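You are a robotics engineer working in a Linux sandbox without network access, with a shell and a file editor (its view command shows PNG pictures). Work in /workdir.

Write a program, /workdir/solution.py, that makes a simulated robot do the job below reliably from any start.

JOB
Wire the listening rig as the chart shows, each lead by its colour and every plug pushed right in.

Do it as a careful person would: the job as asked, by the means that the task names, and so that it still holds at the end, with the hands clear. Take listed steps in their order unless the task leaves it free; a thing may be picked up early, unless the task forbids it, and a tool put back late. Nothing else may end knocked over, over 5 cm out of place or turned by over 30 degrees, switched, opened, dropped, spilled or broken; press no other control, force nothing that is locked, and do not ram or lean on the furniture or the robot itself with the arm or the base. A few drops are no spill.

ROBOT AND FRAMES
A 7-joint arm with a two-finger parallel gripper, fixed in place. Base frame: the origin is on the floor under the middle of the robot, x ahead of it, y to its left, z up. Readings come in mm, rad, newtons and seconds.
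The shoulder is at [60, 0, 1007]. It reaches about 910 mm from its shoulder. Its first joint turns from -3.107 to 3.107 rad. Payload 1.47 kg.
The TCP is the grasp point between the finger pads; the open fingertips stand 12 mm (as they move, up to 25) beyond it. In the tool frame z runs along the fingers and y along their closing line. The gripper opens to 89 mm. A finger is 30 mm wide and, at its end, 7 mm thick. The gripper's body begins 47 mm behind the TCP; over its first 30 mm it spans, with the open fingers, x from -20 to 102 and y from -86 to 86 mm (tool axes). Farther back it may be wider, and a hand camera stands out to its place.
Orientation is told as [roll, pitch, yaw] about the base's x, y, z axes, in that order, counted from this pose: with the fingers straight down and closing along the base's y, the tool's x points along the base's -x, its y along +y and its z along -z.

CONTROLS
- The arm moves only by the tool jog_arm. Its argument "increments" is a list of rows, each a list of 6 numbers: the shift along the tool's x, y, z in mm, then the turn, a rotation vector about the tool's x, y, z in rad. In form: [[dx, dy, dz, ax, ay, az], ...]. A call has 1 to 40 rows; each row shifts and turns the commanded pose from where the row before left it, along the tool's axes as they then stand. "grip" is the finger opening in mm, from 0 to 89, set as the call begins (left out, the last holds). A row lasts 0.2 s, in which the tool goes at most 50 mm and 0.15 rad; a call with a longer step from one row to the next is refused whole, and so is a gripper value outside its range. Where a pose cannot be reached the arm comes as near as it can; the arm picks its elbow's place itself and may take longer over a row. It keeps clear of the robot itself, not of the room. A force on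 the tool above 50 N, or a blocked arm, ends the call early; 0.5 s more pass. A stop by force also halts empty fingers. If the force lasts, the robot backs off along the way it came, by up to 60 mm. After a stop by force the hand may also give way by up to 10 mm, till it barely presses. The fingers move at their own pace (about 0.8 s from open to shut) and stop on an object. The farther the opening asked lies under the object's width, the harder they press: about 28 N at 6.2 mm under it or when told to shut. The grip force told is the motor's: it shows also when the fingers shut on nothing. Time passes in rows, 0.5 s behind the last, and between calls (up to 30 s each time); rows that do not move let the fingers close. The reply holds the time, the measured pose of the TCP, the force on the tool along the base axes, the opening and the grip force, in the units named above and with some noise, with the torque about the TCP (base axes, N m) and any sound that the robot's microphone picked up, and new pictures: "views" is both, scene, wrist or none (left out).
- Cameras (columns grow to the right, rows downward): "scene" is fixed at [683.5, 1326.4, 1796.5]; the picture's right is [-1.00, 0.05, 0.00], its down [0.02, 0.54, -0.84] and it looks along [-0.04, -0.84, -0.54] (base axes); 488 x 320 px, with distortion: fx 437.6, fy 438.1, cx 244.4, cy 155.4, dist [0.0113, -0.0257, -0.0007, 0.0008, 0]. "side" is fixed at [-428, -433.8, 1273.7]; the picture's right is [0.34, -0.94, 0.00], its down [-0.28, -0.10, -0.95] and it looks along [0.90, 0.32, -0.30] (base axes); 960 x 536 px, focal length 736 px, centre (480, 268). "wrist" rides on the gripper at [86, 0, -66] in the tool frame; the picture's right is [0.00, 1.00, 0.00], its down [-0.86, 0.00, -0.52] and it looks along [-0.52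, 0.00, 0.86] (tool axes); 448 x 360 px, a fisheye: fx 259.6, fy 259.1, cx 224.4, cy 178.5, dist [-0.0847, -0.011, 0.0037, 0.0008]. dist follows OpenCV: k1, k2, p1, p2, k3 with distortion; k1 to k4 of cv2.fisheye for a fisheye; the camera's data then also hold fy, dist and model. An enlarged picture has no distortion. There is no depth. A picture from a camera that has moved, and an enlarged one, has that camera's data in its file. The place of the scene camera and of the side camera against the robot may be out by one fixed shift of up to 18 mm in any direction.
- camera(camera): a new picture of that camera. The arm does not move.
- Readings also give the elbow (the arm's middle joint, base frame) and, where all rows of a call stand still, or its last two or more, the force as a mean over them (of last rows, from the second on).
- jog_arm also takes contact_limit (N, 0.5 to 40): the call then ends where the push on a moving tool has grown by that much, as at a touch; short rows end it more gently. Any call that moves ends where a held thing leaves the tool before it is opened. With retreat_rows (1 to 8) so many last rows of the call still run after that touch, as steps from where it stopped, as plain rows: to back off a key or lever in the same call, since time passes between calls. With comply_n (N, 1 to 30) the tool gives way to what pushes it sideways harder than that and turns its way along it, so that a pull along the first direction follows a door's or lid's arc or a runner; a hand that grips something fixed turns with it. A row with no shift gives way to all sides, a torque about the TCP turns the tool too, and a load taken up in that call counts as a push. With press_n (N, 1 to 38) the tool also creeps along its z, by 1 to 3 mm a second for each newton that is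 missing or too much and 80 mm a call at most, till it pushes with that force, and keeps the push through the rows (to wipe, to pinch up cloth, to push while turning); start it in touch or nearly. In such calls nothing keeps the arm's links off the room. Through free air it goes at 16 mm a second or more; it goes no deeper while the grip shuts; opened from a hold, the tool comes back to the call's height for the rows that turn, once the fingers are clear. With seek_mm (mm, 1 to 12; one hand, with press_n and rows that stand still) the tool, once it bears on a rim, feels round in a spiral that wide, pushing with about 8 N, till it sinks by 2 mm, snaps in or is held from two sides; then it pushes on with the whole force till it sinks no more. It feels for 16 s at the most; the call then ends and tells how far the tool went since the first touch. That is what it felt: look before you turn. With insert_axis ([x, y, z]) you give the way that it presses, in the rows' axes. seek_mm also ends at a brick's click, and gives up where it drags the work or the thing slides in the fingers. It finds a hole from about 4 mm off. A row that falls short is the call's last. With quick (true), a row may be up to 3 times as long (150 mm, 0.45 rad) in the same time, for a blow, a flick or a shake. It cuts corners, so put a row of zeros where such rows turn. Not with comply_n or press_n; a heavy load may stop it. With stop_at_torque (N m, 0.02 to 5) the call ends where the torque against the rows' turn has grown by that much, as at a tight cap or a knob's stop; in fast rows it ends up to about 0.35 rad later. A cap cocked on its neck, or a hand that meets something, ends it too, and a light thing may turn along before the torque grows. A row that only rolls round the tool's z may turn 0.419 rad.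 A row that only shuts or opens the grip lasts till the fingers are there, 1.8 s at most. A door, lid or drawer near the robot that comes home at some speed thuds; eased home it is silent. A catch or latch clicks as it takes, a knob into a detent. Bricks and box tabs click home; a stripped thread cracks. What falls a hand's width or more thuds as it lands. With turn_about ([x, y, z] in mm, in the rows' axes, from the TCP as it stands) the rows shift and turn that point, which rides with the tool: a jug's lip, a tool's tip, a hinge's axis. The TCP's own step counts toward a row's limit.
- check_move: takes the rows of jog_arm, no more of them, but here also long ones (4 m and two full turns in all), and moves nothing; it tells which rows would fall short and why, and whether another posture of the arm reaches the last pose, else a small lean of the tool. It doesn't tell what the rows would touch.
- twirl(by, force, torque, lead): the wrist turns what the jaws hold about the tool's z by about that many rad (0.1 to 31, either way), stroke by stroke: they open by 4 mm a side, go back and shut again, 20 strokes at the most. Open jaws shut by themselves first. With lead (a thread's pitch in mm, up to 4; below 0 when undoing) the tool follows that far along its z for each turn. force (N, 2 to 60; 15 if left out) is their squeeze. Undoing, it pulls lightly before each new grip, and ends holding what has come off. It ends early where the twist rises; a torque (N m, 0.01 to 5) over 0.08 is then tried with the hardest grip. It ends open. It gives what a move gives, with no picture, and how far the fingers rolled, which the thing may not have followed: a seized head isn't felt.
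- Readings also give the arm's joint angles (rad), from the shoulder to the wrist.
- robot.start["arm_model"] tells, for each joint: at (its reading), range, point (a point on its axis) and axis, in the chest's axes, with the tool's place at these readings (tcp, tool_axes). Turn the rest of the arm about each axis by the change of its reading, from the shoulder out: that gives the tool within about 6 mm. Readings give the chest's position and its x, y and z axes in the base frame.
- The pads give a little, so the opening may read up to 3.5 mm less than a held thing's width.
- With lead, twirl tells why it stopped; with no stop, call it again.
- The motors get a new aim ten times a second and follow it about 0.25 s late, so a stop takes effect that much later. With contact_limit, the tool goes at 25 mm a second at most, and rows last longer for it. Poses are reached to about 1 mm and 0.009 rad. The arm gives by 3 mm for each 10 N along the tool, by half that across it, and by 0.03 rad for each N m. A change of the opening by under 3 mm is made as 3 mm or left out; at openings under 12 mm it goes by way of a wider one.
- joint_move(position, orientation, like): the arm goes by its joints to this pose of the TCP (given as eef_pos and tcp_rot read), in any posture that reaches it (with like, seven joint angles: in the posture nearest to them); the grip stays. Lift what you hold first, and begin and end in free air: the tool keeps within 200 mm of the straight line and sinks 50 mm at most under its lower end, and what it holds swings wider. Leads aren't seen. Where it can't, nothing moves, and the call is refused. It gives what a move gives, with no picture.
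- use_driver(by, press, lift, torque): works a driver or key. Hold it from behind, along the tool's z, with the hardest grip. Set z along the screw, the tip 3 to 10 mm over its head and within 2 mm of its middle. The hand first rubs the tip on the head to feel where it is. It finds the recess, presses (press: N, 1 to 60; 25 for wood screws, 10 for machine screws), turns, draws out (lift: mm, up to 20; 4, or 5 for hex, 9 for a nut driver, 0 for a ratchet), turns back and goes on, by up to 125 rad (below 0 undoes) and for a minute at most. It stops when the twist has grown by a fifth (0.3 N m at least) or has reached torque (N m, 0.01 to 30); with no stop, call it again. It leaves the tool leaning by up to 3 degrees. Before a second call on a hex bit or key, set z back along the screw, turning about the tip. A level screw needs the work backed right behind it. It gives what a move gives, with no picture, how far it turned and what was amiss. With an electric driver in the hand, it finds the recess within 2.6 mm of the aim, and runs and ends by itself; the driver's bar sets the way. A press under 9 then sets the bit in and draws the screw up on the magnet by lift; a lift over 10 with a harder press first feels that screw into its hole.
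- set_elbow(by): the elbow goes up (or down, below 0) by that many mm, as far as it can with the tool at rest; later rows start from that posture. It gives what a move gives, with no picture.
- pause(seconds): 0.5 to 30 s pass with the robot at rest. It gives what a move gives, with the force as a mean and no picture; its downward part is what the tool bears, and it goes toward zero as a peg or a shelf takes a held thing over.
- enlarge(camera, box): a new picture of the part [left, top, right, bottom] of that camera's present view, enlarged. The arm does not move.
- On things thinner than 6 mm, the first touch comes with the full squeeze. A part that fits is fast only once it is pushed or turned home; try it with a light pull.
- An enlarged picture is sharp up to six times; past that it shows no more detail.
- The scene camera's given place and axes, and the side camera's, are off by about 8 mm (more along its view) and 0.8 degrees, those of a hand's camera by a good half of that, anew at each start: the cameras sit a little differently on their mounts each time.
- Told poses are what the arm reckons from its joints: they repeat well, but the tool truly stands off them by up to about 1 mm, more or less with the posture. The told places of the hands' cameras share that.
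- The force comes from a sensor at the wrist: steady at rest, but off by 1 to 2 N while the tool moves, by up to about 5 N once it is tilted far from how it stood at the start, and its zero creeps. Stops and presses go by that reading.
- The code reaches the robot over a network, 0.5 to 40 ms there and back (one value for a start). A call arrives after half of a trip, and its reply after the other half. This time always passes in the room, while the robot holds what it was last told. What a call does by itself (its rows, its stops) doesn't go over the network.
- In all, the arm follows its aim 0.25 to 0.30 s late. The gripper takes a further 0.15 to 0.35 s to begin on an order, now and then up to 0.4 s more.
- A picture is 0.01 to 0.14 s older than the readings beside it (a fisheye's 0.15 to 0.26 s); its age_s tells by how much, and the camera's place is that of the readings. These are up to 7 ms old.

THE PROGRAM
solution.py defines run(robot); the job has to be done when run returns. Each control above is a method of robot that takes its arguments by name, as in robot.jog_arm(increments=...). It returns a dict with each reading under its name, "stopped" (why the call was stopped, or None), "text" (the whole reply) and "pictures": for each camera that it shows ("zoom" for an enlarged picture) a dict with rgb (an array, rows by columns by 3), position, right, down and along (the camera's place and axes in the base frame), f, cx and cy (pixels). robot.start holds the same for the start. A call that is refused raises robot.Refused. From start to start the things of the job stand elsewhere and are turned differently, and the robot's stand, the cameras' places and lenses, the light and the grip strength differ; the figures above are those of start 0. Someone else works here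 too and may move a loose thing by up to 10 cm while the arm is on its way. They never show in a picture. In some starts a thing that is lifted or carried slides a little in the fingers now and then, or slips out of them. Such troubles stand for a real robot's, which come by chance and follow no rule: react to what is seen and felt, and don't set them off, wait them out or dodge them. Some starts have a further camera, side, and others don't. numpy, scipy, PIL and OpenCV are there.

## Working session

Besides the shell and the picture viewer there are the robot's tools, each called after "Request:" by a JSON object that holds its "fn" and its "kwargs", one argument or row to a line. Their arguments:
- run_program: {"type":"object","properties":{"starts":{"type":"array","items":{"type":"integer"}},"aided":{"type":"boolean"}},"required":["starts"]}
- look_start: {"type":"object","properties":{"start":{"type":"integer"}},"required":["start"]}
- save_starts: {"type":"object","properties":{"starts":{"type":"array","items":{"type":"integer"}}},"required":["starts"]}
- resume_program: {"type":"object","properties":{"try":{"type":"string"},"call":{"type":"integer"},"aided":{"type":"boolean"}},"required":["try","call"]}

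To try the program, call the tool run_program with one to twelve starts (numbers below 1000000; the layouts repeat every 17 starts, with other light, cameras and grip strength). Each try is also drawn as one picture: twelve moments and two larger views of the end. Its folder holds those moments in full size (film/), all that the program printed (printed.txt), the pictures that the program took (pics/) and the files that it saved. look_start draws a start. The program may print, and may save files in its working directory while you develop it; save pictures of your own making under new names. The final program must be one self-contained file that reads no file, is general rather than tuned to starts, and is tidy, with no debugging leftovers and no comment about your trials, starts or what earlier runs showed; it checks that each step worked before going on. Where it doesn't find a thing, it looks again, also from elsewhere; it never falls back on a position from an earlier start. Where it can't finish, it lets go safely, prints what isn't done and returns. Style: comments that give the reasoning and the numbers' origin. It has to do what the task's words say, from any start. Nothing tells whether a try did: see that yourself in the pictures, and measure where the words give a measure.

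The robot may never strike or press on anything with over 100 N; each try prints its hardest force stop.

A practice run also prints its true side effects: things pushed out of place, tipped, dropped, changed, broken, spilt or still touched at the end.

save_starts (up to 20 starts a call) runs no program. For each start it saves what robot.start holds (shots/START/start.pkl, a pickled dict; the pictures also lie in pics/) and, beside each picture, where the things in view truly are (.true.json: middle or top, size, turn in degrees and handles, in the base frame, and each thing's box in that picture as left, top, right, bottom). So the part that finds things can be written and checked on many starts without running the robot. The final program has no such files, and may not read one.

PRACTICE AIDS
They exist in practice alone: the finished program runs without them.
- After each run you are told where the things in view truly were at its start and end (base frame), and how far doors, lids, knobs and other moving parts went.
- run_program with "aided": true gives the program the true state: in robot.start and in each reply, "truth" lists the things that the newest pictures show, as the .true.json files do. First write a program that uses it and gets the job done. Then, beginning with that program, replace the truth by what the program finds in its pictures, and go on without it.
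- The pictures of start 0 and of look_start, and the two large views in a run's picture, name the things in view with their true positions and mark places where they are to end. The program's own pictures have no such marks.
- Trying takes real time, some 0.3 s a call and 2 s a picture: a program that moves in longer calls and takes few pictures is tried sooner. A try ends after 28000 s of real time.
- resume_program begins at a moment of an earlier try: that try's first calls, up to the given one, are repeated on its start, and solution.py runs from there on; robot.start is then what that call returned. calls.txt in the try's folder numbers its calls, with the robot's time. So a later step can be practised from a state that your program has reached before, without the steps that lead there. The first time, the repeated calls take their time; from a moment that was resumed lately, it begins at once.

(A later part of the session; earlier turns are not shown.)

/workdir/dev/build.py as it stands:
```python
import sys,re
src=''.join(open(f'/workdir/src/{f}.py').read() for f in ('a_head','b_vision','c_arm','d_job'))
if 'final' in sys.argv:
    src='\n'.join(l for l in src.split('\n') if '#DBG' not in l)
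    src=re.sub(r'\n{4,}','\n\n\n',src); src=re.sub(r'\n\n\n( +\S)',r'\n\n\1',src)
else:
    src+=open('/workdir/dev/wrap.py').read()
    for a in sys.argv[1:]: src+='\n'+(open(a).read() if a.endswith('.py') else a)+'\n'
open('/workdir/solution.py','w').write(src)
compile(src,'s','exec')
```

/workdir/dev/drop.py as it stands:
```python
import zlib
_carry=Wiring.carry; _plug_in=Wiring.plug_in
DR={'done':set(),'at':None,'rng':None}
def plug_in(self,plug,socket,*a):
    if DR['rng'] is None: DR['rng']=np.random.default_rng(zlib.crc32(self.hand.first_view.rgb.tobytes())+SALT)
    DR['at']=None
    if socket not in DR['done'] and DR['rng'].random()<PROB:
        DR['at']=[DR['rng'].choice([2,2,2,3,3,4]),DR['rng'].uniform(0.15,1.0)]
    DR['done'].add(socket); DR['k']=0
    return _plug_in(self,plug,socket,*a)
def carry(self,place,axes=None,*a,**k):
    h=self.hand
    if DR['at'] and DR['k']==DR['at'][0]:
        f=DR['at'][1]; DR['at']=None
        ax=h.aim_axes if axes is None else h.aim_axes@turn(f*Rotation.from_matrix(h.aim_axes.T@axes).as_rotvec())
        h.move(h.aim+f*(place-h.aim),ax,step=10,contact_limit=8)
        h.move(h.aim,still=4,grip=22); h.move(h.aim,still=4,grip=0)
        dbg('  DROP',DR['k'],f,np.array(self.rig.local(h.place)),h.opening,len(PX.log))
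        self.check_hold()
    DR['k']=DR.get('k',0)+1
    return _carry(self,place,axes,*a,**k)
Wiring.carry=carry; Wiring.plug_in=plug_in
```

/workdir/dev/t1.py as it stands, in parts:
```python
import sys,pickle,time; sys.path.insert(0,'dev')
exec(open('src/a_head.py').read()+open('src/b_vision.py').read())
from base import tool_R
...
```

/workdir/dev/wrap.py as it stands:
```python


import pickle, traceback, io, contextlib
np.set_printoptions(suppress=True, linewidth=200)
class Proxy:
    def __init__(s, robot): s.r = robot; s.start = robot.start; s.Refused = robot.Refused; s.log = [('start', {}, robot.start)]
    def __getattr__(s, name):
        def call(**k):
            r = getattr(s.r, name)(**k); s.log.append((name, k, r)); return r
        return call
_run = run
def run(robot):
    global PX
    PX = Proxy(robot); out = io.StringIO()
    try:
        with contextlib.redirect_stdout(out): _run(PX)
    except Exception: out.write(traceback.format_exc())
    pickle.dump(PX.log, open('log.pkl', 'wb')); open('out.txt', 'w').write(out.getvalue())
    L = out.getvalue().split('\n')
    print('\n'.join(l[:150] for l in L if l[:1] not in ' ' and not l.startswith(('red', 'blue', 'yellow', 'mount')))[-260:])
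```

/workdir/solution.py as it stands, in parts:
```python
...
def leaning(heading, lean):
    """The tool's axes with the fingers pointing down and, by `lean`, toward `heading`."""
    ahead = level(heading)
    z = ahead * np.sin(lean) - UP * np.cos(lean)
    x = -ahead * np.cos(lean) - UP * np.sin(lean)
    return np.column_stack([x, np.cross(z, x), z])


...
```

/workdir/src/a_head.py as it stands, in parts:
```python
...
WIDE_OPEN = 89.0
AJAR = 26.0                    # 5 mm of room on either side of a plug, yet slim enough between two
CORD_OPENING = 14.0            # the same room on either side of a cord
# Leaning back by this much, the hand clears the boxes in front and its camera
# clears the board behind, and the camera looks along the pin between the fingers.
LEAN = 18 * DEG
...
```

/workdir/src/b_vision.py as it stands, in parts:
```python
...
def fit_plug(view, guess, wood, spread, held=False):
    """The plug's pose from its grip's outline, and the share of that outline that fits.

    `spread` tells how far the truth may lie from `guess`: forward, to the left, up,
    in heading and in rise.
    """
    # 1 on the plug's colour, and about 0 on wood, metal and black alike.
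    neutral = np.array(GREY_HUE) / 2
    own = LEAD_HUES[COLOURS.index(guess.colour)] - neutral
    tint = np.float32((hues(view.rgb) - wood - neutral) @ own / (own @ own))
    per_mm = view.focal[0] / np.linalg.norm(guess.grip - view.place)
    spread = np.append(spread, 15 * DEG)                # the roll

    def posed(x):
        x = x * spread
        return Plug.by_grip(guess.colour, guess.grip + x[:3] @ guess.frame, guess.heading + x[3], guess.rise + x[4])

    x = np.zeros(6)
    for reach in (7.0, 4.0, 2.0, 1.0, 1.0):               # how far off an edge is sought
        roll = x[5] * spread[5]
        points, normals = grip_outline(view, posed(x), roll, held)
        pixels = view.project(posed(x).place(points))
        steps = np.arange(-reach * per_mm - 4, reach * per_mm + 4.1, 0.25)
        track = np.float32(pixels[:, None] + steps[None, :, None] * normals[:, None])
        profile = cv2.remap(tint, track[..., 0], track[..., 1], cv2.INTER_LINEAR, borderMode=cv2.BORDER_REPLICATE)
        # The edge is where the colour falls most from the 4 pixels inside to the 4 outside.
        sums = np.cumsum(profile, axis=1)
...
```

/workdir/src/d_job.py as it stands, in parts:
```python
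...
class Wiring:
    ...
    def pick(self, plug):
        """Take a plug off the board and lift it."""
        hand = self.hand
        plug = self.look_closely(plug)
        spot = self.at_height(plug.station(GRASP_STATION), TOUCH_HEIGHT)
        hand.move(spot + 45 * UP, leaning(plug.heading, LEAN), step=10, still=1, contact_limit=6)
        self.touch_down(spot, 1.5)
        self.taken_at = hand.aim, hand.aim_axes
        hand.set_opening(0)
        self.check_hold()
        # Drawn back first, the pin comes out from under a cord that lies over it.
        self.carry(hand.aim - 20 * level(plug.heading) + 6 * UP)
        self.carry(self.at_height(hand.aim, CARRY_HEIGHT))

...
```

```bash
cd /workdir && python3 - <<'E'
p='src/a_head.py'; s=open(p).read()
s=s.replace('''AJAR = 26.0                    # 5 mm of room on either side of a plug, yet slim enough between two
CORD_OPENING = 14.0            # the same room on either side of a cord
''','''AJAR = 26.0                    # 5 mm of room on either side of a plug
CORD_OPENING = 14.0            # the same room on either side of a cord
SNUG = 20.0                    # half that room: enough after a close picture, and slimmer among neighbours
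''')
open(p,'w').write(s)
p='src/d_job.py'; s=open(p).read()
s=s.replace('''leaning(plug.heading, LEAN), step=10, still=1, contact_limit=6)
        self.touch_down''','''leaning(plug.heading, LEAN), step=10, still=1, contact_limit=6, grip=SNUG)
        self.touch_down''')
open(p,'w').write(s)
E
python3 dev/build.py 'SALT=1;PROB=0.4' dev/drop.py && grep -n SNUG solution.py
```

```text
55:SNUG = 20.0                    # half that room: enough after a close picture, and slimmer among neighbours
887:        hand.move(spot + 45 * UP, leaning(plug.heading, LEAN), step=10, still=1, contact_limit=6, grip=SNUG)
```

Request:
{"fn": "run_program", "kwargs": {
  "starts": [1,7,10,12,2,16],
  "aided": true
}}

```text
start 1: the program ran to its end; ended at 777 s after 454 calls; force stops 0; side effects: none; picture: runs/021_start1/film.png
truly, at the start (base frame, mm): red lead middle [575.0, 17.0, 757.0]; red plug middle [669.0, -24.0, 761.0], turned -136.0 degrees; red plug middle [615.0, -77.0, 761.0], turned -136.0 degrees; blue lead middle [453.0, -79.0, 757.0]; blue plug middle [579.0, -112.0, 761.0], turned -136.0 degrees; blue plug middle [483.0, -206.0, 761.0], turned -136.0 degrees; yellow lead middle [661.0, 101.0, 757.0]; yellow plug middle [754.0, 59.0, 761.0], turned -136.0 degrees; yellow plug middle [701.0, 7.0, 761.0], turned -136.0 degrees; listening rig middle [620.0, -75.0, 817.0], turned -136.0 degrees
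truly, at the end (base frame, mm): red lead middle [720.0, 11.0, 776.0]; red plug middle [721.0, -71.0, 788.0], turned -136.0 degrees; red plug middle [763.0, -31.0, 788.0], turned -135.0 degrees; blue lead middle [557.0, -103.0, 778.0]; blue plug middle [688.0, -103.0, 788.0], turned -136.0 degrees; blue plug middle [549.0, -239.0, 788.0], turned -136.0 degrees; yellow lead middle [568.0, -123.0, 778.0]; yellow plug middle [610.0, -179.0, 788.0], turned -136.0 degrees; yellow plug middle [655.0, -135.0, 788.0], turned -135.0 degrees; listening rig middle [620.0, -75.0, 817.0], turned -136.0 degrees; wiring chart middle [820.0, -327.0, 933.0], turned -133.0 degrees
 plug (opening 0.0 mm).
Setback with the yellow lead: something lies under the fingers.
Setback with the yellow lead: something lies under the fingers.
Setback with the yellow lead: something lies under the fingers.
Done: all plugs are home as the chart shows.

start 7: the program ran to its end; ended at 680 s after 419 calls; force stops 0; side effects: none; picture: runs/021_start7/film.png
truly, at the start (base frame, mm): red lead middle [556.0, 16.0, 757.0]; red plug middle [651.0, -21.0, 761.0], turned -133.0 degrees; red plug middle [600.0, -76.0, 761.0], turned -133.0 degrees; blue lead middle [438.0, -85.0, 757.0]; blue plug middle [565.0, -112.0, 761.0], turned -133.0 degrees; blue plug middle [473.0, -211.0, 761.0], turned -133.0 degrees; yellow lead middle [638.0, 104.0, 757.0]; yellow plug middle [733.0, 66.0, 761.0], turned -133.0 degrees; yellow plug middle [682.0, 12.0, 761.0], turned -133.0 degrees; listening rig middle [605.0, -74.0, 817.0], turned -133.0 degrees; wiring chart middle [817.0, -287.0, 933.0], turned -133.0 degrees
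truly, at the end (base frame, mm): red lead middle [667.0, 24.0, 778.0]; red plug middle [745.0, -23.0, 788.0], turned -134.0 degrees; red plug middle [705.0, -65.0, 788.0], turned -133.0 degrees; blue lead middle [532.0, -99.0, 774.0]; blue plug middle [674.0, -99.0, 788.0], turned -133.0 degrees; blue plug middle [541.0, -241.0, 788.0], turned -133.0 degrees; yellow lead middle [559.0, -129.0, 774.0]; yellow plug middle [600.0, -179.0, 788.0], turned -133.0 degrees; yellow plug middle [643.0, -133.0, 788.0], turned -133.0 degrees; listening rig middle [605.0, -74.0, 817.0], turned -133.0 degrees; wiring chart middle [817.0, -287.0, 933.0], turned -133.0 degrees
gers.
Setback with the red lead: something lies under the fingers.
Setback with the red lead: something lies under the fingers.
Setback with the blue lead: the fingers have no firm hold of the plug (opening 0.0 mm).
Done: all plugs are home as the chart shows.

start 10: the program ran to its end; ended at 535 s after 339 calls; force stops 0; side effects: none; picture: runs/021_start10/film.png
truly, at the start (base frame, mm): red lead middle [538.0, 58.0, 757.0]; red plug middle [633.0, 19.0, 761.0], turned -134.0 degrees; red plug middle [581.0, -35.0, 761.0], turned -134.0 degrees; blue lead middle [418.0, -42.0, 757.0]; blue plug middle [546.0, -71.0, 761.0], turned -134.0 degrees; blue plug middle [452.0, -168.0, 761.0], turned -134.0 degrees; yellow lead middle [622.0, 144.0, 757.0]; yellow plug middle [716.0, 105.0, 761.0], turned -134.0 degrees; yellow plug middle [664.0, 51.0, 761.0], turned -134.0 degrees; listening rig middle [586.0, -33.0, 817.0], turned -134.0 degrees; wiring chart middle [793.0, -298.0, 933.0], turned -135.0 degrees
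truly, at the end (base frame, mm): red lead middle [639.0, 61.0, 780.0]; red plug middle [727.0, 16.0, 788.0], turned -134.0 degrees; red plug middle [687.0, -26.0, 788.0], turned -134.0 degrees; blue lead middle [513.0, -58.0, 774.0]; blue plug middle [655.0, -59.0, 788.0], turned -134.0 degrees; blue plug middle [520.0, -199.0, 788.0], turned -134.0 degrees; yellow lead middle [538.0, -88.0, 779.0]; yellow plug middle [579.0, -138.0, 788.0], turned -134.0 degrees; yellow plug middle [623.0, -92.0, 788.0], turned -134.0 degrees; listening rig middle [586.0, -33.0, 817.0], turned -134.0 degrees
ad: the fingers have no firm hold of the plug (opening 0.0 mm).
Setback with the yellow lead: something lies under the fingers.
Setback with the blue lead: the fingers have no firm hold of the plug (opening 0.0 mm).
Done: all plugs are home as the chart shows.

start 12: the program ran to its end; ended at 603 s after 381 calls; force stops 0; side effects: none; picture: runs/021_start12/film.png
truly, at the start (base frame, mm): red lead middle [534.0, 182.0, 757.0]; red plug middle [625.0, 138.0, 761.0], turned -137.0 degrees; red plug middle [570.0, 87.0, 761.0], turned -137.0 degrees; blue lead middle [408.0, 90.0, 757.0]; blue plug middle [534.0, 53.0, 761.0], turned -137.0 degrees; blue plug middle [434.0, -38.0, 761.0], turned -137.0 degrees; yellow lead middle [622.0, 264.0, 757.0]; yellow plug middle [714.0, 219.0, 761.0], turned -137.0 degrees; yellow plug middle [658.0, 168.0, 761.0], turned -137.0 degrees; listening rig middle [576.0, 89.0, 817.0], turned -137.0 degrees; wiring chart middle [765.0, -137.0, 933.0], turned -135.0 degrees
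truly, at the end (base frame, mm): red lead middle [634.0, 180.0, 780.0]; red plug middle [719.0, 129.0, 788.0], turned -137.0 degrees; red plug middle [677.0, 90.0, 788.0], turned -137.0 degrees; blue lead middle [502.0, 69.0, 774.0]; blue plug middle [643.0, 59.0, 788.0], turned -138.0 degrees; blue plug middle [500.0, -73.0, 788.0], turned -138.0 degrees; yellow lead middle [525.0, 38.0, 773.0]; yellow plug middle [563.0, -15.0, 788.0], turned -138.0 degrees; yellow plug middle [609.0, 27.0, 788.0], turned -137.0 degrees; listening rig middle [576.0, 88.0, 817.0], turned -137.0 degrees; wiring chart middle [765.0, -137.0, 933.0], turned -135.0 degrees
 lead: something lies under the fingers.
Setback with the red lead: the fingers have no firm hold of the plug (opening 0.0 mm).
Setback with the blue lead: the fingers have no firm hold of the plug (opening 0.0 mm).
Done: all plugs are home as the chart shows.

start 2: the program ran to its end; ended at 555 s after 363 calls; force stops 0; side effects: none; picture: runs/021_start2/film.png
truly, at the start (base frame, mm): red lead middle [490.0, -181.0, 757.0]; red plug middle [527.0, -276.0, 761.0], turned -180.0 degrees; red plug middle [452.0, -276.0, 761.0], turned -180.0 degrees; blue lead middle [335.0, -164.0, 757.0]; blue plug middle [402.0, -276.0, 761.0], turned -180.0 degrees; blue plug middle [267.0, -276.0, 761.0], turned -180.0 degrees; yellow lead middle [610.0, -181.0, 757.0]; yellow plug middle [647.0, -276.0, 761.0], turned -180.0 degrees; yellow plug middle [572.0, -276.0, 761.0], turned -180.0 degrees
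truly, at the end (base frame, mm): red lead middle [562.0, -251.0, 781.0]; red plug middle [591.0, -346.0, 788.0], turned 180.0 degrees; red plug middle [532.0, -346.0, 788.0], turned -180.0 degrees; blue lead middle [389.0, -243.0, 774.0]; blue plug middle [486.0, -346.0, 788.0], turned -180.0 degrees; blue plug middle [293.0, -346.0, 788.0], turned 180.0 degrees; yellow lead middle [385.0, -283.0, 779.0]; yellow plug middle [377.0, -346.0, 788.0], turned -180.0 degrees; yellow plug middle [440.0, -346.0, 788.0], turned -180.0 degrees; listening rig middle [457.0, -279.0, 817.0], turned -180.0 degrees; wiring chart middle [461.0, -594.0, 933.0], turned 180.0 degrees
ead: something lies under the fingers.
Setback with the yellow lead: the fingers have no firm hold of the plug (opening 0.0 mm).
Setback with the red lead: the fingers have no firm hold of the plug (opening 0.0 mm).
Done: all plugs are home as the chart shows.

start 16: the program ran to its end; ended at 563 s after 362 calls; force stops 0; side effects: none; picture: runs/021_start16/film.png
truly, at the start (base frame, mm): red lead middle [597.0, 51.0, 757.0]; red plug middle [689.0, 6.0, 761.0], turned -138.0 degrees; red plug middle [633.0, -45.0, 761.0], turned -138.0 degrees; blue lead middle [471.0, -41.0, 757.0]; blue plug middle [596.0, -78.0, 761.0], turned -138.0 degrees; blue plug middle [496.0, -169.0, 761.0], turned -138.0 degrees; yellow lead middle [686.0, 131.0, 757.0]; yellow plug middle [778.0, 86.0, 761.0], turned -138.0 degrees; yellow plug middle [722.0, 36.0, 761.0], turned -138.0 degrees
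truly, at the end (base frame, mm): red lead middle [698.0, 47.0, 780.0]; red plug middle [783.0, -4.0, 788.0], turned -138.0 degrees; red plug middle [740.0, -43.0, 788.0], turned -138.0 degrees; blue lead middle [564.0, -63.0, 774.0]; blue plug middle [706.0, -74.0, 788.0], turned -137.0 degrees; blue plug middle [562.0, -204.0, 788.0], turned -138.0 degrees; yellow lead middle [589.0, -94.0, 774.0]; yellow plug middle [625.0, -147.0, 788.0], turned -138.0 degrees; yellow plug middle [671.0, -105.0, 788.0], turned -137.0 degrees; listening rig middle [639.0, -43.0, 817.0], turned -138.0 degrees
firm hold of the plug (opening 0.0 mm).
Setback with the blue lead: the fingers have no firm hold of the plug (opening 0.0 mm).
Setback with the blue lead: the fingers have no firm hold of the plug (opening 0.0 mm).
Done: all plugs are home as the chart shows.
```

```bash
cd /workdir && python3 - <<'E'
import glob,re,numpy as np,collections
D=collections.defaultdict(list)
for f in sorted(glob.glob('runs/01[4689]_*/out.txt')+glob.glob('runs/02*/out.txt')):
    st=int(re.search(r'start(\d+)',f).group(1))
    for l in open(f):
        m=re.search(r'(-?\d+):(-?\d+) (-?\d+):(-?\d+)!',l)
        if l.startswith('  push') and m: D[st].append(min(int(m.group(2)),int(m.group(4))))
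for st in sorted(D,key=lambda s:(s%17,s)): print(st%17,st,np.median(D[st]),min(D[st]),max(D[st]),len(D[st]))
E
python3 dev/build.py final && wc solution.py && awk 'length>120' solution.py | wc -l && python3 - <<'E'
import ast,re
src=open('/workdir/solution.py').read(); t=ast.parse(src)
names=[n.id for x in t.body if isinstance(x,ast.Assign) for tg in x.targets for n in ast.walk(tg) if isinstance(n,ast.Name)]
names+=[n.name for n in ast.walk(t) if isinstance(n,(ast.FunctionDef,ast.ClassDef))]
print('unused:',[n for n in names if len(re.findall(r'\b'+n+r'\b',src))<2])
print([w for w in ('dbg','DBG','PX','truth','open(','pickle','score =','trace') if w in src])
E
```

```text
0 0 12.5 9 15 12
1 1 9.0 8 11 18
1 18 10.0 9 14 11
1 8008 9.0 9 14 6
2 2 11.0 9 13 29
3 3 11.0 9 15 12
3 7007 10.5 9 15 6
4 4 12.0 9 15 12
5 5 11.0 9 16 12
5 6006 9.0 9 10 6
6 6 9.0 6 14 12
7 7 11.0 9 15 22
7 5005 10.0 9 14 6
8 8 11.0 9 15 16
9 9 11.5 9 16 12
9 4004 11.0 9 15 6
10 10 10.0 9 13 17
10 12012 12.5 11 15 6
11 11 13.0 10 17 17
11 3003 10.5 9 14 6
12 12 10.0 8 13 18
12 11011 13.0 10 15 6
13 13 11.5 8 15 12
13 2002 11.5 9 16 6
14 14 12.0 9 15 12
14 10010 10.5 9 17 6
15 15 11.0 9 16 12
15 1001 10.5 9 14 6
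16 16 12.0 8 14 17
16 9009 13.0 10 14 6
 1098  7544 58449 solution.py
0
unused: []
['truth', 'score =']
```

```bash
cd /workdir && sed -i 's/`spread` tells how far the truth may lie from `guess`/`spread` tells how far the plug may lie from `guess`/' src/b_vision.py && sed -i 's/^    for reach in (7.0, 4.0, 2.0, 1.0, 1.0):               # how/    for reach in (7.0, 4.0, 2.0, 1.0, 1.0):             # how/' src/b_vision.py && python3 dev/build.py final && cp solution.py dev/final_a.py && sed -n '48,72p' solution.py && sed -n '/# -------- taking and carrying/,/# -------- plugging in/p' solution.py && sed -n '/def plug_in/,/def push_again/p' solution.py; python3 -c "
for s in (20417,31250,47777,53891,68204,79153,84526,95318,123457,250003,481516,777001): print(s,s%17,end='; ')"
```

```text
# the tool's axes with the fingers wide open, measured in pictures.
FINGERTIP = np.array([16.4, 47.7, 9.0])
FINGER_END, FINGER_WIDTH, FINGER_THICKNESS = 25.0, 30.0, 7.0    # as stated; the end's place when nearly shut
MOUNT_SPREAD = np.array([6.0] * 3 + [0.45 * DEG] * 3)           # the hand camera's stated error
WIDE_OPEN = 89.0
AJAR = 26.0                    # 5 mm of room on either side of a plug
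CORD_OPENING = 14.0            # the same room on either side of a cord
SNUG = 20.0                    # half that room: enough after a close picture, and slimmer among neighbours
# Leaning back by this much, the hand clears the boxes in front and its camera
# clears the board behind, and the camera looks along the pin between the fingers.
LEAN = 18 * DEG
TOUCH_HEIGHT = FINGER_END * np.cos(LEAN) + FINGERTIP[0] * np.sin(LEAN)  # of the TCP as the fingers touch down
GRASP_RISE = TOUCH_HEIGHT + 1.5 - GRIP_RADIUS   # of the TCP over the axis of a held plug
GRASP_STATION = -24.0          # under the TCP; the pads then lie on the grip, short of its front
CARRY_HEIGHT = 85.0            # of the TCP; a held plug then passes 13 mm over the seated ones
CLEAR_HEIGHT = BOX_HEIGHT + FINGER_END + 10     # of the TCP; from here up the hand can meet nothing
# Turned farther against the rig, the hand reaches toward the boxes; to the left, the wrist also nears its limit.
MOST_YAW = 75 * DEG
HAND_RADIUS = 133.0            # to the far corner of the gripper's body, (102, 86) as stated
HELD_RISE = (-15 * DEG, 8 * DEG)    # what the hand can level out and still clear the board and the boxes

# Places of the TCP (along, inward, height) from which the hand camera sees all of the board.
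VANTAGES = ((MIDDLE, -190, 250), (MIDDLE, -200, 340), (MIDDLE - 85, -190, 300), (MIDDLE + 85, -190, 300))

STAND_OFF = 6.0                # of the pin's tip before the push: three times the error of a picture
    # -------- taking and carrying a plug

    def at_height(self, place, height):
        """The place over `place` at this height over the board."""
        return place + (self.rig.board + height - place[2]) * UP

    def hover(self, place, axes, opening):
        """Go fast to a safe height, then down to `place` by feel."""
        if not (self.hand.move(self.at_height(place, CLEAR_HEIGHT), axes, grip=opening)
                and self.hand.move(place, step=10, still=1, contact_limit=6)):
            raise Setback("the hand can't get over the plug")

    def touch_down(self, spot, clearance):
        """Feel down to the board, which the TCP should meet at `spot`, and come off it again."""
        if self.hand.move(spot + 6 * UP, step=5, contact_limit=4):
            self.hand.move(spot - 7 * UP, step=1, contact_limit=3)      # 7: beyond a survey's error
        if self.hand.place[2] - spot[2] > GRIP_RADIUS:
            raise Setback("something lies under the fingers")
        self.hand.move(self.hand.aim + clearance * UP)

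    def pick(self, plug):
        """Take a plug off the board and lift it."""
        hand = self.hand
        plug = self.look_closely(plug)
        spot = self.at_height(plug.station(GRASP_STATION), TOUCH_HEIGHT)
        hand.move(spot + 45 * UP, leaning(plug.heading, LEAN), step=10, still=1, contact_limit=6, grip=SNUG)
        self.touch_down(spot, 1.5)
        self.taken_at = hand.aim, hand.aim_axes
        hand.set_opening(0)
        self.check_hold()
        # Drawn back first, the pin comes out from under a cord that lies over it.
        self.carry(hand.aim - 20 * level(plug.heading) + 6 * UP)
        self.carry(self.at_height(hand.aim, CARRY_HEIGHT))

    def check_hold(self):
        """The grip is 15 mm over its flats and 16 over its edges; less, and it is slipping out."""
        if not 14 < self.hand.opening < 17.5:
            raise Setback(f"the fingers have no firm hold of the plug (opening {self.hand.opening} mm)")

    def carry(self, place, axes=None, still=0):
        """Move the held plug; the cord pulls with 2 N or so, much more means that it has snagged."""
        arrived = self.hand.move(place, axes, step=10, still=still, contact_limit=8)
        self.check_hold()
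        if not arrived:
            raise Setback("the plug's way is blocked")

    def let_go(self):
        """Open and rise, by feel: a cord that caught on a finger would drag the rig along."""
        hand = self.hand
        self.taken_at = None
        if hand.place[2] < self.rig.board + CLEAR_HEIGHT - 5:
            hand.set_opening(AJAR)
            hand.move(hand.aim + 30 * UP - 9 * self.rig.inward, step=10, contact_limit=8)
            hand.move(self.at_height(hand.aim, CLEAR_HEIGHT), step=10, contact_limit=8)

    def recover(self):
        """Lay a plug that is still held back where it was taken, and free the hand."""
        hand = self.hand
        if self.taken_at and hand.opening > 2 * CORD_RADIUS and np.linalg.norm(hand.place - self.taken_at[0]) > 5:
            place, axes = self.taken_at
            if np.linalg.norm((hand.place - place)[:2]) > 30:
                hand.move(self.at_height(hand.aim, CARRY_HEIGHT), step=10, contact_limit=8)
            hand.move(place + (hand.aim[2] - place[2]) * UP, axes, step=10, contact_limit=8)
            hand.move(hand.aim + (place[2] - hand.aim[2]) * UP, step=5, contact_limit=3)
        self.let_go()

    def lay_out(self, plug):
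        """Bring a plug that is hemmed in or lies crosswise to a clear place, by its grip or its cord."""
        hand, rig = self.hand, self.rig
        place, heading, opening = self.board.best_hold(plug, self.tried)
        self.tried.append(place)
        spot = self.at_height(place, FINGER_END)
        # Upright, the fingers take hold either way round; the wrist has more room to the right.
        yaw = wrap(heading - rig.heading)
        first_yaw = (yaw + 115 * DEG) % np.pi - 115 * DEG
        last_yaw = np.clip(first_yaw - yaw, -115 * DEG, 65 * DEG)
        self.hover(spot + 50 * UP, leaning(rig.heading + first_yaw, 0), opening)
        self.touch_down(spot, 1.0)                      # no more than the arm gave under the touch
        hand.set_opening(0)
        if hand.opening < 1:
            raise Setback("the fingers missed the cord")
        # The plug trails the fingers: first out from among its neighbours, then over their cords.
        trail = np.linalg.norm(place - plug.grip)
        goal = self.board.clear_place(plug) - trail * level(heading + last_yaw - first_yaw)
        if hand.move(hand.aim - 25 * level(heading) + 20 * UP, step=5, contact_limit=4):
            hand.move(self.at_height(goal, FINGER_END + 20 + trail / 4), leaning(rig.heading + last_yaw, 0),
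                      step=5, contact_limit=4)
        hand.move(self.at_height(hand.aim, FINGER_END + 3), step=5, contact_limit=3)
        self.let_go()

    # -------- plugging in
    def plug_in(self, plug, socket):
        """Take a loose plug and seat it; one that can't be taken as it lies is laid out anew instead."""
        yaw = wrap(plug.heading - self.rig.heading)
        room = -self.rig.local(plug.grip)[1] > HAND_RADIUS
        if yaw > MOST_YAW or (yaw < -MOST_YAW and not room) or count_near(self.tried[-1:], plug.grip):
            return self.lay_out(plug)
        self.tried.append(plug.grip)                    # until it is seen to come free
        self.pick(plug)
        self.line_up(plug.colour, socket)
        self.tried.clear()
        if not self.push(-STAND_OFF, (self.hand.force, self.hand.torque)):
            raise Setback("the plug stuck before it was home")
        self.home.add(socket)

    def push_again(self, socket):
20417 0; 31250 4; 47777 7; 53891 1; 68204 0; 79153 1; 84526 2; 95318 16; 123457 3; 250003 1; 481516 8; 777001 16; 
```

```bash
cd /workdir && grep -h "  held" runs/01[4689]_*/out.txt runs/02*/out.txt | awk '{print $NF}' | sort -n | uniq -c | awk '{printf "%s:%s ",$2,$1}'; python3 -c "
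print()
for s in (20417,31250,47777,53891,84526,95318,123457,481516,68209,79158,250011,777014): print(s,s%17,end='; ')"
```

```text
14.7:44 14.8:158 14.9:26 15.0:6 15.1:20 15.2:58 15.3:8 15.5:19 15.6:11 15.7:10 15.9:3 16.0:5 16.1:5 16.4:1 
20417 0; 31250 4; 47777 7; 53891 1; 84526 2; 95318 16; 123457 3; 481516 8; 68209 5; 79158 6; 250011 9; 777014 12; 
```

Request:
{"fn": "run_program", "kwargs": {
  "starts": [20417,31250,47777,53891,84526,95318,123457,481516,68209,79158,250011,777014]
}}

```text
start 20417: the program ran to its end; ended at 408 s after 280 calls; force stops 0; side effects: none; picture: runs/022_start20417/film.png
truly, at the start (base frame, mm): red lead middle [595.0, 62.0, 757.0]; red plug middle [688.0, 19.0, 761.0], turned -137.0 degrees; red plug middle [633.0, -33.0, 761.0], turned -137.0 degrees; blue lead middle [471.0, -32.0, 757.0]; blue plug middle [597.0, -67.0, 761.0], turned -137.0 degrees; blue plug middle [499.0, -160.0, 761.0], turned -137.0 degrees; yellow lead middle [682.0, 144.0, 757.0]; yellow plug middle [775.0, 101.0, 761.0], turned -137.0 degrees; yellow plug middle [720.0, 50.0, 761.0], turned -137.0 degrees; listening rig middle [639.0, -31.0, 817.0], turned -137.0 degrees
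truly, at the end (base frame, mm): red lead middle [696.0, 61.0, 780.0]; red plug middle [782.0, 11.0, 788.0], turned -137.0 degrees; red plug middle [739.0, -28.0, 788.0], turned -136.0 degrees; blue lead middle [565.0, -52.0, 773.0]; blue plug middle [706.0, -60.0, 788.0], turned -137.0 degrees; blue plug middle [565.0, -194.0, 788.0], turned -137.0 degrees; yellow lead middle [589.0, -83.0, 774.0]; yellow plug middle [627.0, -135.0, 788.0], turned -137.0 degrees; yellow plug middle [673.0, -92.0, 788.0], turned -136.0 degrees; listening rig middle [639.0, -31.0, 817.0], turned -137.0 degrees; wiring chart middle [844.0, -282.0, 933.0], turned -134.0 degrees
Done: all plugs are home as the chart shows.

start 31250: the program ran to its end; ended at 408 s after 281 calls; force stops 0; side effects: none; picture: runs/022_start31250/film.png
truly, at the start (base frame, mm): red lead middle [572.0, 161.0, 757.0]; red plug middle [668.0, 126.0, 761.0], turned -132.0 degrees; red plug middle [618.0, 70.0, 761.0], turned -132.0 degrees; blue lead middle [456.0, 56.0, 757.0]; blue plug middle [585.0, 32.0, 761.0], turned -132.0 degrees; blue plug middle [495.0, -69.0, 761.0], turned -132.0 degrees; yellow lead middle [652.0, 250.0, 757.0]; yellow plug middle [748.0, 216.0, 761.0], turned -132.0 degrees; yellow plug middle [698.0, 159.0, 761.0], turned -132.0 degrees; listening rig middle [623.0, 72.0, 817.0], turned -132.0 degrees
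truly, at the end (base frame, mm): red lead middle [672.0, 166.0, 780.0]; red plug middle [762.0, 125.0, 788.0], turned -131.0 degrees; red plug middle [724.0, 81.0, 788.0], turned -131.0 degrees; blue lead middle [552.0, 40.0, 774.0]; blue plug middle [694.0, 47.0, 788.0], turned -131.0 degrees; blue plug middle [568.0, -100.0, 788.0], turned -131.0 degrees; yellow lead middle [581.0, 12.0, 774.0]; yellow plug middle [623.0, -36.0, 788.0], turned -131.0 degrees; yellow plug middle [664.0, 11.0, 788.0], turned -130.0 degrees; listening rig middle [624.0, 68.0, 817.0], turned -131.0 degrees
Done: all plugs are home as the chart shows.

start 47777: the program ran to its end; ended at 411 s after 277 calls; force stops 0; side effects: none; picture: runs/022_start47777/film.png
truly, at the start (base frame, mm): red lead middle [556.0, 16.0, 757.0]; red plug middle [651.0, -21.0, 761.0], turned -133.0 degrees; red plug middle [600.0, -76.0, 761.0], turned -133.0 degrees; blue lead middle [438.0, -85.0, 757.0]; blue plug middle [565.0, -112.0, 761.0], turned -133.0 degrees; blue plug middle [473.0, -211.0, 761.0], turned -133.0 degrees; yellow lead middle [638.0, 104.0, 757.0]; yellow plug middle [733.0, 66.0, 761.0], turned -133.0 degrees; yellow plug middle [682.0, 11.0, 761.0], turned -133.0 degrees; listening rig middle [605.0, -74.0, 817.0], turned -133.0 degrees
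truly, at the end (base frame, mm): red lead middle [656.0, 21.0, 780.0]; red plug middle [745.0, -23.0, 788.0], turned -133.0 degrees; red plug middle [705.0, -66.0, 788.0], turned -133.0 degrees; blue lead middle [532.0, -100.0, 773.0]; blue plug middle [674.0, -99.0, 788.0], turned -133.0 degrees; blue plug middle [541.0, -241.0, 788.0], turned -133.0 degrees; yellow lead middle [559.0, -129.0, 774.0]; yellow plug middle [600.0, -179.0, 788.0], turned -133.0 degrees; yellow plug middle [642.0, -133.0, 788.0], turned -133.0 degrees; listening rig middle [605.0, -74.0, 817.0], turned -133.0 degrees; wiring chart middle [817.0, -287.0, 933.0], turned -133.0 degrees
Done: all plugs are home as the chart shows.

start 53891: the program ran to its end; ended at 411 s after 278 calls; force stops 0; side effects: none; picture: runs/022_start53891/film.png
truly, at the start (base frame, mm): red lead middle [575.0, 17.0, 757.0]; red plug middle [669.0, -24.0, 761.0], turned -136.0 degrees; red plug middle [615.0, -77.0, 761.0], turned -136.0 degrees; blue lead middle [453.0, -79.0, 757.0]; blue plug middle [579.0, -112.0, 761.0], turned -136.0 degrees; blue plug middle [483.0, -206.0, 761.0], turned -136.0 degrees; yellow lead middle [661.0, 101.0, 757.0]; yellow plug middle [754.0, 59.0, 761.0], turned -136.0 degrees; yellow plug middle [701.0, 7.0, 761.0], turned -136.0 degrees
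truly, at the end (base frame, mm): red lead middle [676.0, 18.0, 780.0]; red plug middle [763.0, -31.0, 788.0], turned -136.0 degrees; red plug middle [720.0, -70.0, 788.0], turned -135.0 degrees; blue lead middle [546.0, -97.0, 774.0]; blue plug middle [688.0, -103.0, 788.0], turned -136.0 degrees; blue plug middle [550.0, -239.0, 788.0], turned -136.0 degrees; yellow lead middle [572.0, -128.0, 774.0]; yellow plug middle [610.0, -179.0, 788.0], turned -136.0 degrees; yellow plug middle [655.0, -136.0, 788.0], turned -135.0 degrees; listening rig middle [620.0, -75.0, 817.0], turned -136.0 degrees; wiring chart middle [820.0, -327.0, 933.0], turned -133.0 degrees
Done: all plugs are home as the chart shows.

start 84526: the program ran to its end; ended at 404 s after 269 calls; force stops 0; side effects: none; picture: runs/022_start84526/film.png
truly, at the start (base frame, mm): red lead middle [490.0, -181.0, 757.0]; red plug middle [527.0, -276.0, 761.0], turned -180.0 degrees; red plug middle [452.0, -276.0, 761.0], turned -180.0 degrees; blue lead middle [335.0, -164.0, 757.0]; blue plug middle [402.0, -276.0, 761.0], turned -180.0 degrees; blue plug middle [267.0, -276.0, 761.0], turned -180.0 degrees; yellow lead middle [610.0, -181.0, 757.0]; yellow plug middle [647.0, -276.0, 761.0], turned -180.0 degrees; yellow plug middle [572.0, -276.0, 761.0], turned -180.0 degrees; listening rig middle [457.0, -278.0, 817.0], turned -180.0 degrees; wiring chart middle [461.0, -594.0, 933.0], turned 180.0 degrees
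truly, at the end (base frame, mm): red lead middle [562.0, -251.0, 780.0]; red plug middle [591.0, -345.0, 788.0], turned 180.0 degrees; red plug middle [532.0, -346.0, 788.0], turned -180.0 degrees; blue lead middle [390.0, -243.0, 774.0]; blue plug middle [487.0, -346.0, 788.0], turned 179.0 degrees; blue plug middle [293.0, -346.0, 788.0], turned 180.0 degrees; yellow lead middle [386.0, -281.0, 774.0]; yellow plug middle [378.0, -346.0, 788.0], turned 180.0 degrees; yellow plug middle [440.0, -345.0, 788.0], turned -179.0 degrees; listening rig middle [457.0, -279.0, 817.0], turned -180.0 degrees; wiring chart middle [461.0, -594.0, 933.0], turned 180.0 degrees
Done: all plugs are home as the chart shows.

start 95318: the program ran to its end; ended at 401 s after 277 calls; force stops 0; side effects: none; picture: runs/022_start95318/film.png
truly, at the start (base frame, mm): red lead middle [597.0, 51.0, 757.0]; red plug middle [689.0, 6.0, 761.0], turned -138.0 degrees; red plug middle [633.0, -45.0, 761.0], turned -138.0 degrees; blue lead middle [471.0, -41.0, 757.0]; blue plug middle [596.0, -78.0, 761.0], turned -138.0 degrees; blue plug middle [496.0, -169.0, 761.0], turned -138.0 degrees; yellow lead middle [686.0, 131.0, 757.0]; yellow plug middle [778.0, 86.0, 761.0], turned -138.0 degrees; yellow plug middle [722.0, 36.0, 761.0], turned -138.0 degrees; listening rig middle [639.0, -43.0, 817.0], turned -138.0 degrees
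truly, at the end (base frame, mm): red lead middle [698.0, 47.0, 780.0]; red plug middle [783.0, -4.0, 788.0], turned -138.0 degrees; red plug middle [740.0, -43.0, 788.0], turned -138.0 degrees; blue lead middle [564.0, -63.0, 774.0]; blue plug middle [706.0, -74.0, 788.0], turned -138.0 degrees; blue plug middle [562.0, -204.0, 788.0], turned -138.0 degrees; yellow lead middle [588.0, -93.0, 774.0]; yellow plug middle [625.0, -147.0, 788.0], turned -138.0 degrees; yellow plug middle [671.0, -105.0, 788.0], turned -137.0 degrees; listening rig middle [639.0, -43.0, 817.0], turned -138.0 degrees
Done: all plugs are home as the chart shows.

start 123457: the program ran to its end; ended at 409 s after 278 calls; force stops 0; side effects: none; picture: runs/022_start123457/film.png
truly, at the start (base frame, mm): red lead middle [498.0, 229.0, 757.0]; red plug middle [592.0, 190.0, 761.0], turned -134.0 degrees; red plug middle [540.0, 136.0, 761.0], turned -134.0 degrees; blue lead middle [378.0, 129.0, 757.0]; blue plug middle [505.0, 100.0, 761.0], turned -134.0 degrees; blue plug middle [411.0, 3.0, 761.0], turned -134.0 degrees; yellow lead middle [581.0, 315.0, 757.0]; yellow plug middle [675.0, 276.0, 761.0], turned -134.0 degrees; yellow plug middle [623.0, 222.0, 761.0], turned -134.0 degrees; listening rig middle [545.0, 137.0, 817.0], turned -134.0 degrees; wiring chart middle [755.0, -94.0, 933.0], turned -137.0 degrees
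truly, at the end (base frame, mm): red lead middle [599.0, 231.0, 780.0]; red plug middle [687.0, 185.0, 788.0], turned -134.0 degrees; red plug middle [647.0, 144.0, 788.0], turned -134.0 degrees; blue lead middle [473.0, 113.0, 774.0]; blue plug middle [615.0, 111.0, 788.0], turned -134.0 degrees; blue plug middle [480.0, -28.0, 788.0], turned -135.0 degrees; yellow lead middle [499.0, 84.0, 774.0]; yellow plug middle [539.0, 33.0, 788.0], turned -134.0 degrees; yellow plug middle [583.0, 78.0, 788.0], turned -134.0 degrees; listening rig middle [546.0, 137.0, 817.0], turned -134.0 degrees; wiring chart middle [755.0, -94.0, 933.0], turned -137.0 degrees
Done: all plugs are home as the chart shows.

start 481516: the program ran to its end; ended at 422 s after 285 calls; force stops 0; side effects: none; picture: runs/022_start481516/film.png
truly, at the start (base frame, mm): red lead middle [493.0, -350.0, 757.0]; red plug middle [530.0, -445.0, 761.0], turned -180.0 degrees; red plug middle [455.0, -445.0, 761.0], turned -180.0 degrees; blue lead middle [337.0, -334.0, 757.0]; blue plug middle [405.0, -446.0, 761.0], turned -180.0 degrees; blue plug middle [270.0, -446.0, 761.0], turned -180.0 degrees; yellow lead middle [612.0, -350.0, 757.0]; yellow plug middle [650.0, -445.0, 761.0], turned -180.0 degrees; yellow plug middle [575.0, -445.0, 761.0], turned -180.0 degrees; listening rig middle [460.0, -448.0, 817.0], turned -180.0 degrees; wiring chart middle [443.0, -754.0, 933.0], turned 180.0 degrees
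truly, at the end (base frame, mm): red lead middle [564.0, -420.0, 780.0]; red plug middle [593.0, -515.0, 788.0], turned -180.0 degrees; red plug middle [535.0, -516.0, 788.0], turned -179.0 degrees; blue lead middle [392.0, -414.0, 774.0]; blue plug middle [490.0, -516.0, 788.0], turned 180.0 degrees; blue plug middle [296.0, -517.0, 788.0], turned -180.0 degrees; yellow lead middle [389.0, -454.0, 774.0]; yellow plug middle [381.0, -517.0, 788.0], turned -180.0 degrees; yellow plug middle [443.0, -516.0, 788.0], turned -179.0 degrees; listening rig middle [460.0, -449.0, 817.0], turned -180.0 degrees; wiring chart middle [443.0, -754.0, 933.0], turned 180.0 degrees
Done: all plugs are home as the chart shows.

start 68209: the program ran to its end; ended at 398 s after 271 calls; force stops 0; side effects: none; picture: runs/022_start68209/film.png
truly, at the start (base frame, mm): red lead middle [525.0, 127.0, 757.0]; red plug middle [618.0, 84.0, 761.0], turned -136.0 degrees; red plug middle [563.0, 33.0, 761.0], turned -136.0 degrees; blue lead middle [401.0, 33.0, 757.0]; blue plug middle [527.0, -2.0, 761.0], turned -136.0 degrees; blue plug middle [429.0, -95.0, 761.0], turned -136.0 degrees; yellow lead middle [612.0, 210.0, 757.0]; yellow plug middle [705.0, 167.0, 761.0], turned -136.0 degrees; yellow plug middle [650.0, 115.0, 761.0], turned -136.0 degrees; listening rig middle [569.0, 34.0, 817.0], turned -136.0 degrees; wiring chart middle [785.0, -211.0, 933.0], turned -135.0 degrees
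truly, at the end (base frame, mm): red lead middle [625.0, 126.0, 780.0]; red plug middle [712.0, 77.0, 788.0], turned -137.0 degrees; red plug middle [670.0, 37.0, 788.0], turned -136.0 degrees; blue lead middle [495.0, 14.0, 774.0]; blue plug middle [636.0, 6.0, 788.0], turned -137.0 degrees; blue plug middle [496.0, -128.0, 788.0], turned -137.0 degrees; yellow lead middle [519.0, -17.0, 774.0]; yellow plug middle [557.0, -70.0, 788.0], turned -137.0 degrees; yellow plug middle [603.0, -27.0, 788.0], turned -136.0 degrees; listening rig middle [569.0, 34.0, 817.0], turned -136.0 degrees; wiring chart middle [785.0, -211.0, 933.0], turned -135.0 degrees
Done: all plugs are home as the chart shows.

start 79158: the program ran to its end; ended at 403 s after 275 calls; force stops 0; side effects: none; picture: runs/022_start79158/film.png
truly, at the start (base frame, mm): red lead middle [484.0, 64.0, 757.0]; red plug middle [578.0, 23.0, 761.0], turned -135.0 degrees; red plug middle [525.0, -30.0, 761.0], turned -135.0 degrees; blue lead middle [362.0, -34.0, 757.0]; blue plug middle [489.0, -65.0, 761.0], turned -135.0 degrees; blue plug middle [394.0, -161.0, 761.0], turned -135.0 degrees; yellow lead middle [569.0, 149.0, 757.0]; yellow plug middle [663.0, 108.0, 761.0], turned -135.0 degrees; yellow plug middle [610.0, 55.0, 761.0], turned -135.0 degrees; listening rig middle [530.0, -28.0, 817.0], turned -135.0 degrees; wiring chart middle [744.0, -226.0, 933.0], turned -136.0 degrees
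truly, at the end (base frame, mm): red lead middle [585.0, 65.0, 780.0]; red plug middle [672.0, 18.0, 788.0], turned -135.0 degrees; red plug middle [631.0, -23.0, 788.0], turned -135.0 degrees; blue lead middle [457.0, -51.0, 775.0]; blue plug middle [598.0, -55.0, 788.0], turned -135.0 degrees; blue plug middle [461.0, -192.0, 788.0], turned -135.0 degrees; yellow lead middle [483.0, -82.0, 774.0]; yellow plug middle [521.0, -132.0, 788.0], turned -135.0 degrees; yellow plug middle [566.0, -88.0, 788.0], turned -135.0 degrees; listening rig middle [530.0, -28.0, 817.0], turned -135.0 degrees; wiring chart middle [744.0, -226.0, 933.0], turned -136.0 degrees
Done: all plugs are home as the chart shows.

start 250011: the program ran to its end; ended at 416 s after 285 calls; force stops 0; side effects: none; picture: runs/022_start250011/film.png
truly, at the start (base frame, mm): red lead middle [569.0, 169.0, 757.0]; red plug middle [665.0, 133.0, 761.0], turned -132.0 degrees; red plug middle [614.0, 78.0, 761.0], turned -132.0 degrees; blue lead middle [452.0, 66.0, 757.0]; blue plug middle [580.0, 41.0, 761.0], turned -132.0 degrees; blue plug middle [489.0, -59.0, 761.0], turned -132.0 degrees; yellow lead middle [650.0, 258.0, 757.0]; yellow plug middle [746.0, 222.0, 761.0], turned -132.0 degrees; yellow plug middle [695.0, 166.0, 761.0], turned -132.0 degrees
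truly, at the end (base frame, mm): red lead middle [669.0, 175.0, 780.0]; red plug middle [759.0, 132.0, 788.0], turned -132.0 degrees; red plug middle [720.0, 89.0, 788.0], turned -132.0 degrees; blue lead middle [548.0, 52.0, 774.0]; blue plug middle [689.0, 55.0, 788.0], turned -132.0 degrees; blue plug middle [559.0, -89.0, 788.0], turned -132.0 degrees; yellow lead middle [575.0, 23.0, 774.0]; yellow plug middle [616.0, -26.0, 788.0], turned -132.0 degrees; yellow plug middle [658.0, 21.0, 788.0], turned -132.0 degrees; listening rig middle [620.0, 78.0, 817.0], turned -132.0 degrees; wiring chart middle [815.0, -169.0, 933.0], turned -132.0 degrees
Done: all plugs are home as the chart shows.

start 777014: the program ran to its end; ended at 415 s after 290 calls; force stops 0; side effects: none; picture: runs/022_start777014/film.png
truly, at the start (base frame, mm): red lead middle [534.0, 182.0, 757.0]; red plug middle [625.0, 138.0, 761.0], turned -137.0 degrees; red plug middle [570.0, 87.0, 761.0], turned -137.0 degrees; blue lead middle [408.0, 90.0, 757.0]; blue plug middle [534.0, 53.0, 761.0], turned -137.0 degrees; blue plug middle [434.0, -38.0, 761.0], turned -137.0 degrees; yellow lead middle [622.0, 264.0, 757.0]; yellow plug middle [714.0, 219.0, 761.0], turned -137.0 degrees; yellow plug middle [658.0, 168.0, 761.0], turned -137.0 degrees; listening rig middle [576.0, 89.0, 817.0], turned -137.0 degrees; wiring chart middle [765.0, -137.0, 933.0], turned -135.0 degrees
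truly, at the end (base frame, mm): red lead middle [642.0, 177.0, 780.0]; red plug middle [726.0, 124.0, 788.0], turned -139.0 degrees; red plug middle [682.0, 86.0, 788.0], turned -138.0 degrees; blue lead middle [507.0, 69.0, 774.0]; blue plug middle [648.0, 56.0, 788.0], turned -139.0 degrees; blue plug middle [502.0, -73.0, 788.0], turned -139.0 degrees; yellow lead middle [530.0, 38.0, 774.0]; yellow plug middle [565.0, -16.0, 788.0], turned -139.0 degrees; yellow plug middle [613.0, 25.0, 788.0], turned -138.0 degrees; listening rig middle [581.0, 87.0, 817.0], turned -139.0 degrees; wiring chart middle [765.0, -137.0, 933.0], turned -135.0 degrees
Done: all plugs are home as the chart shows.
```

```bash
cd /workdir && ls runs/022_start777014; cat runs/022_start*/printed.txt | cut -c1-100 | sort | uniq -c | sort -rn | head; grep -rl "truly" runs/022_start777014 | head
```

```text
calls.txt
film
film.png
pics
printed.txt
solution.py
     12 Done: all plugs are home as the chart shows.
```

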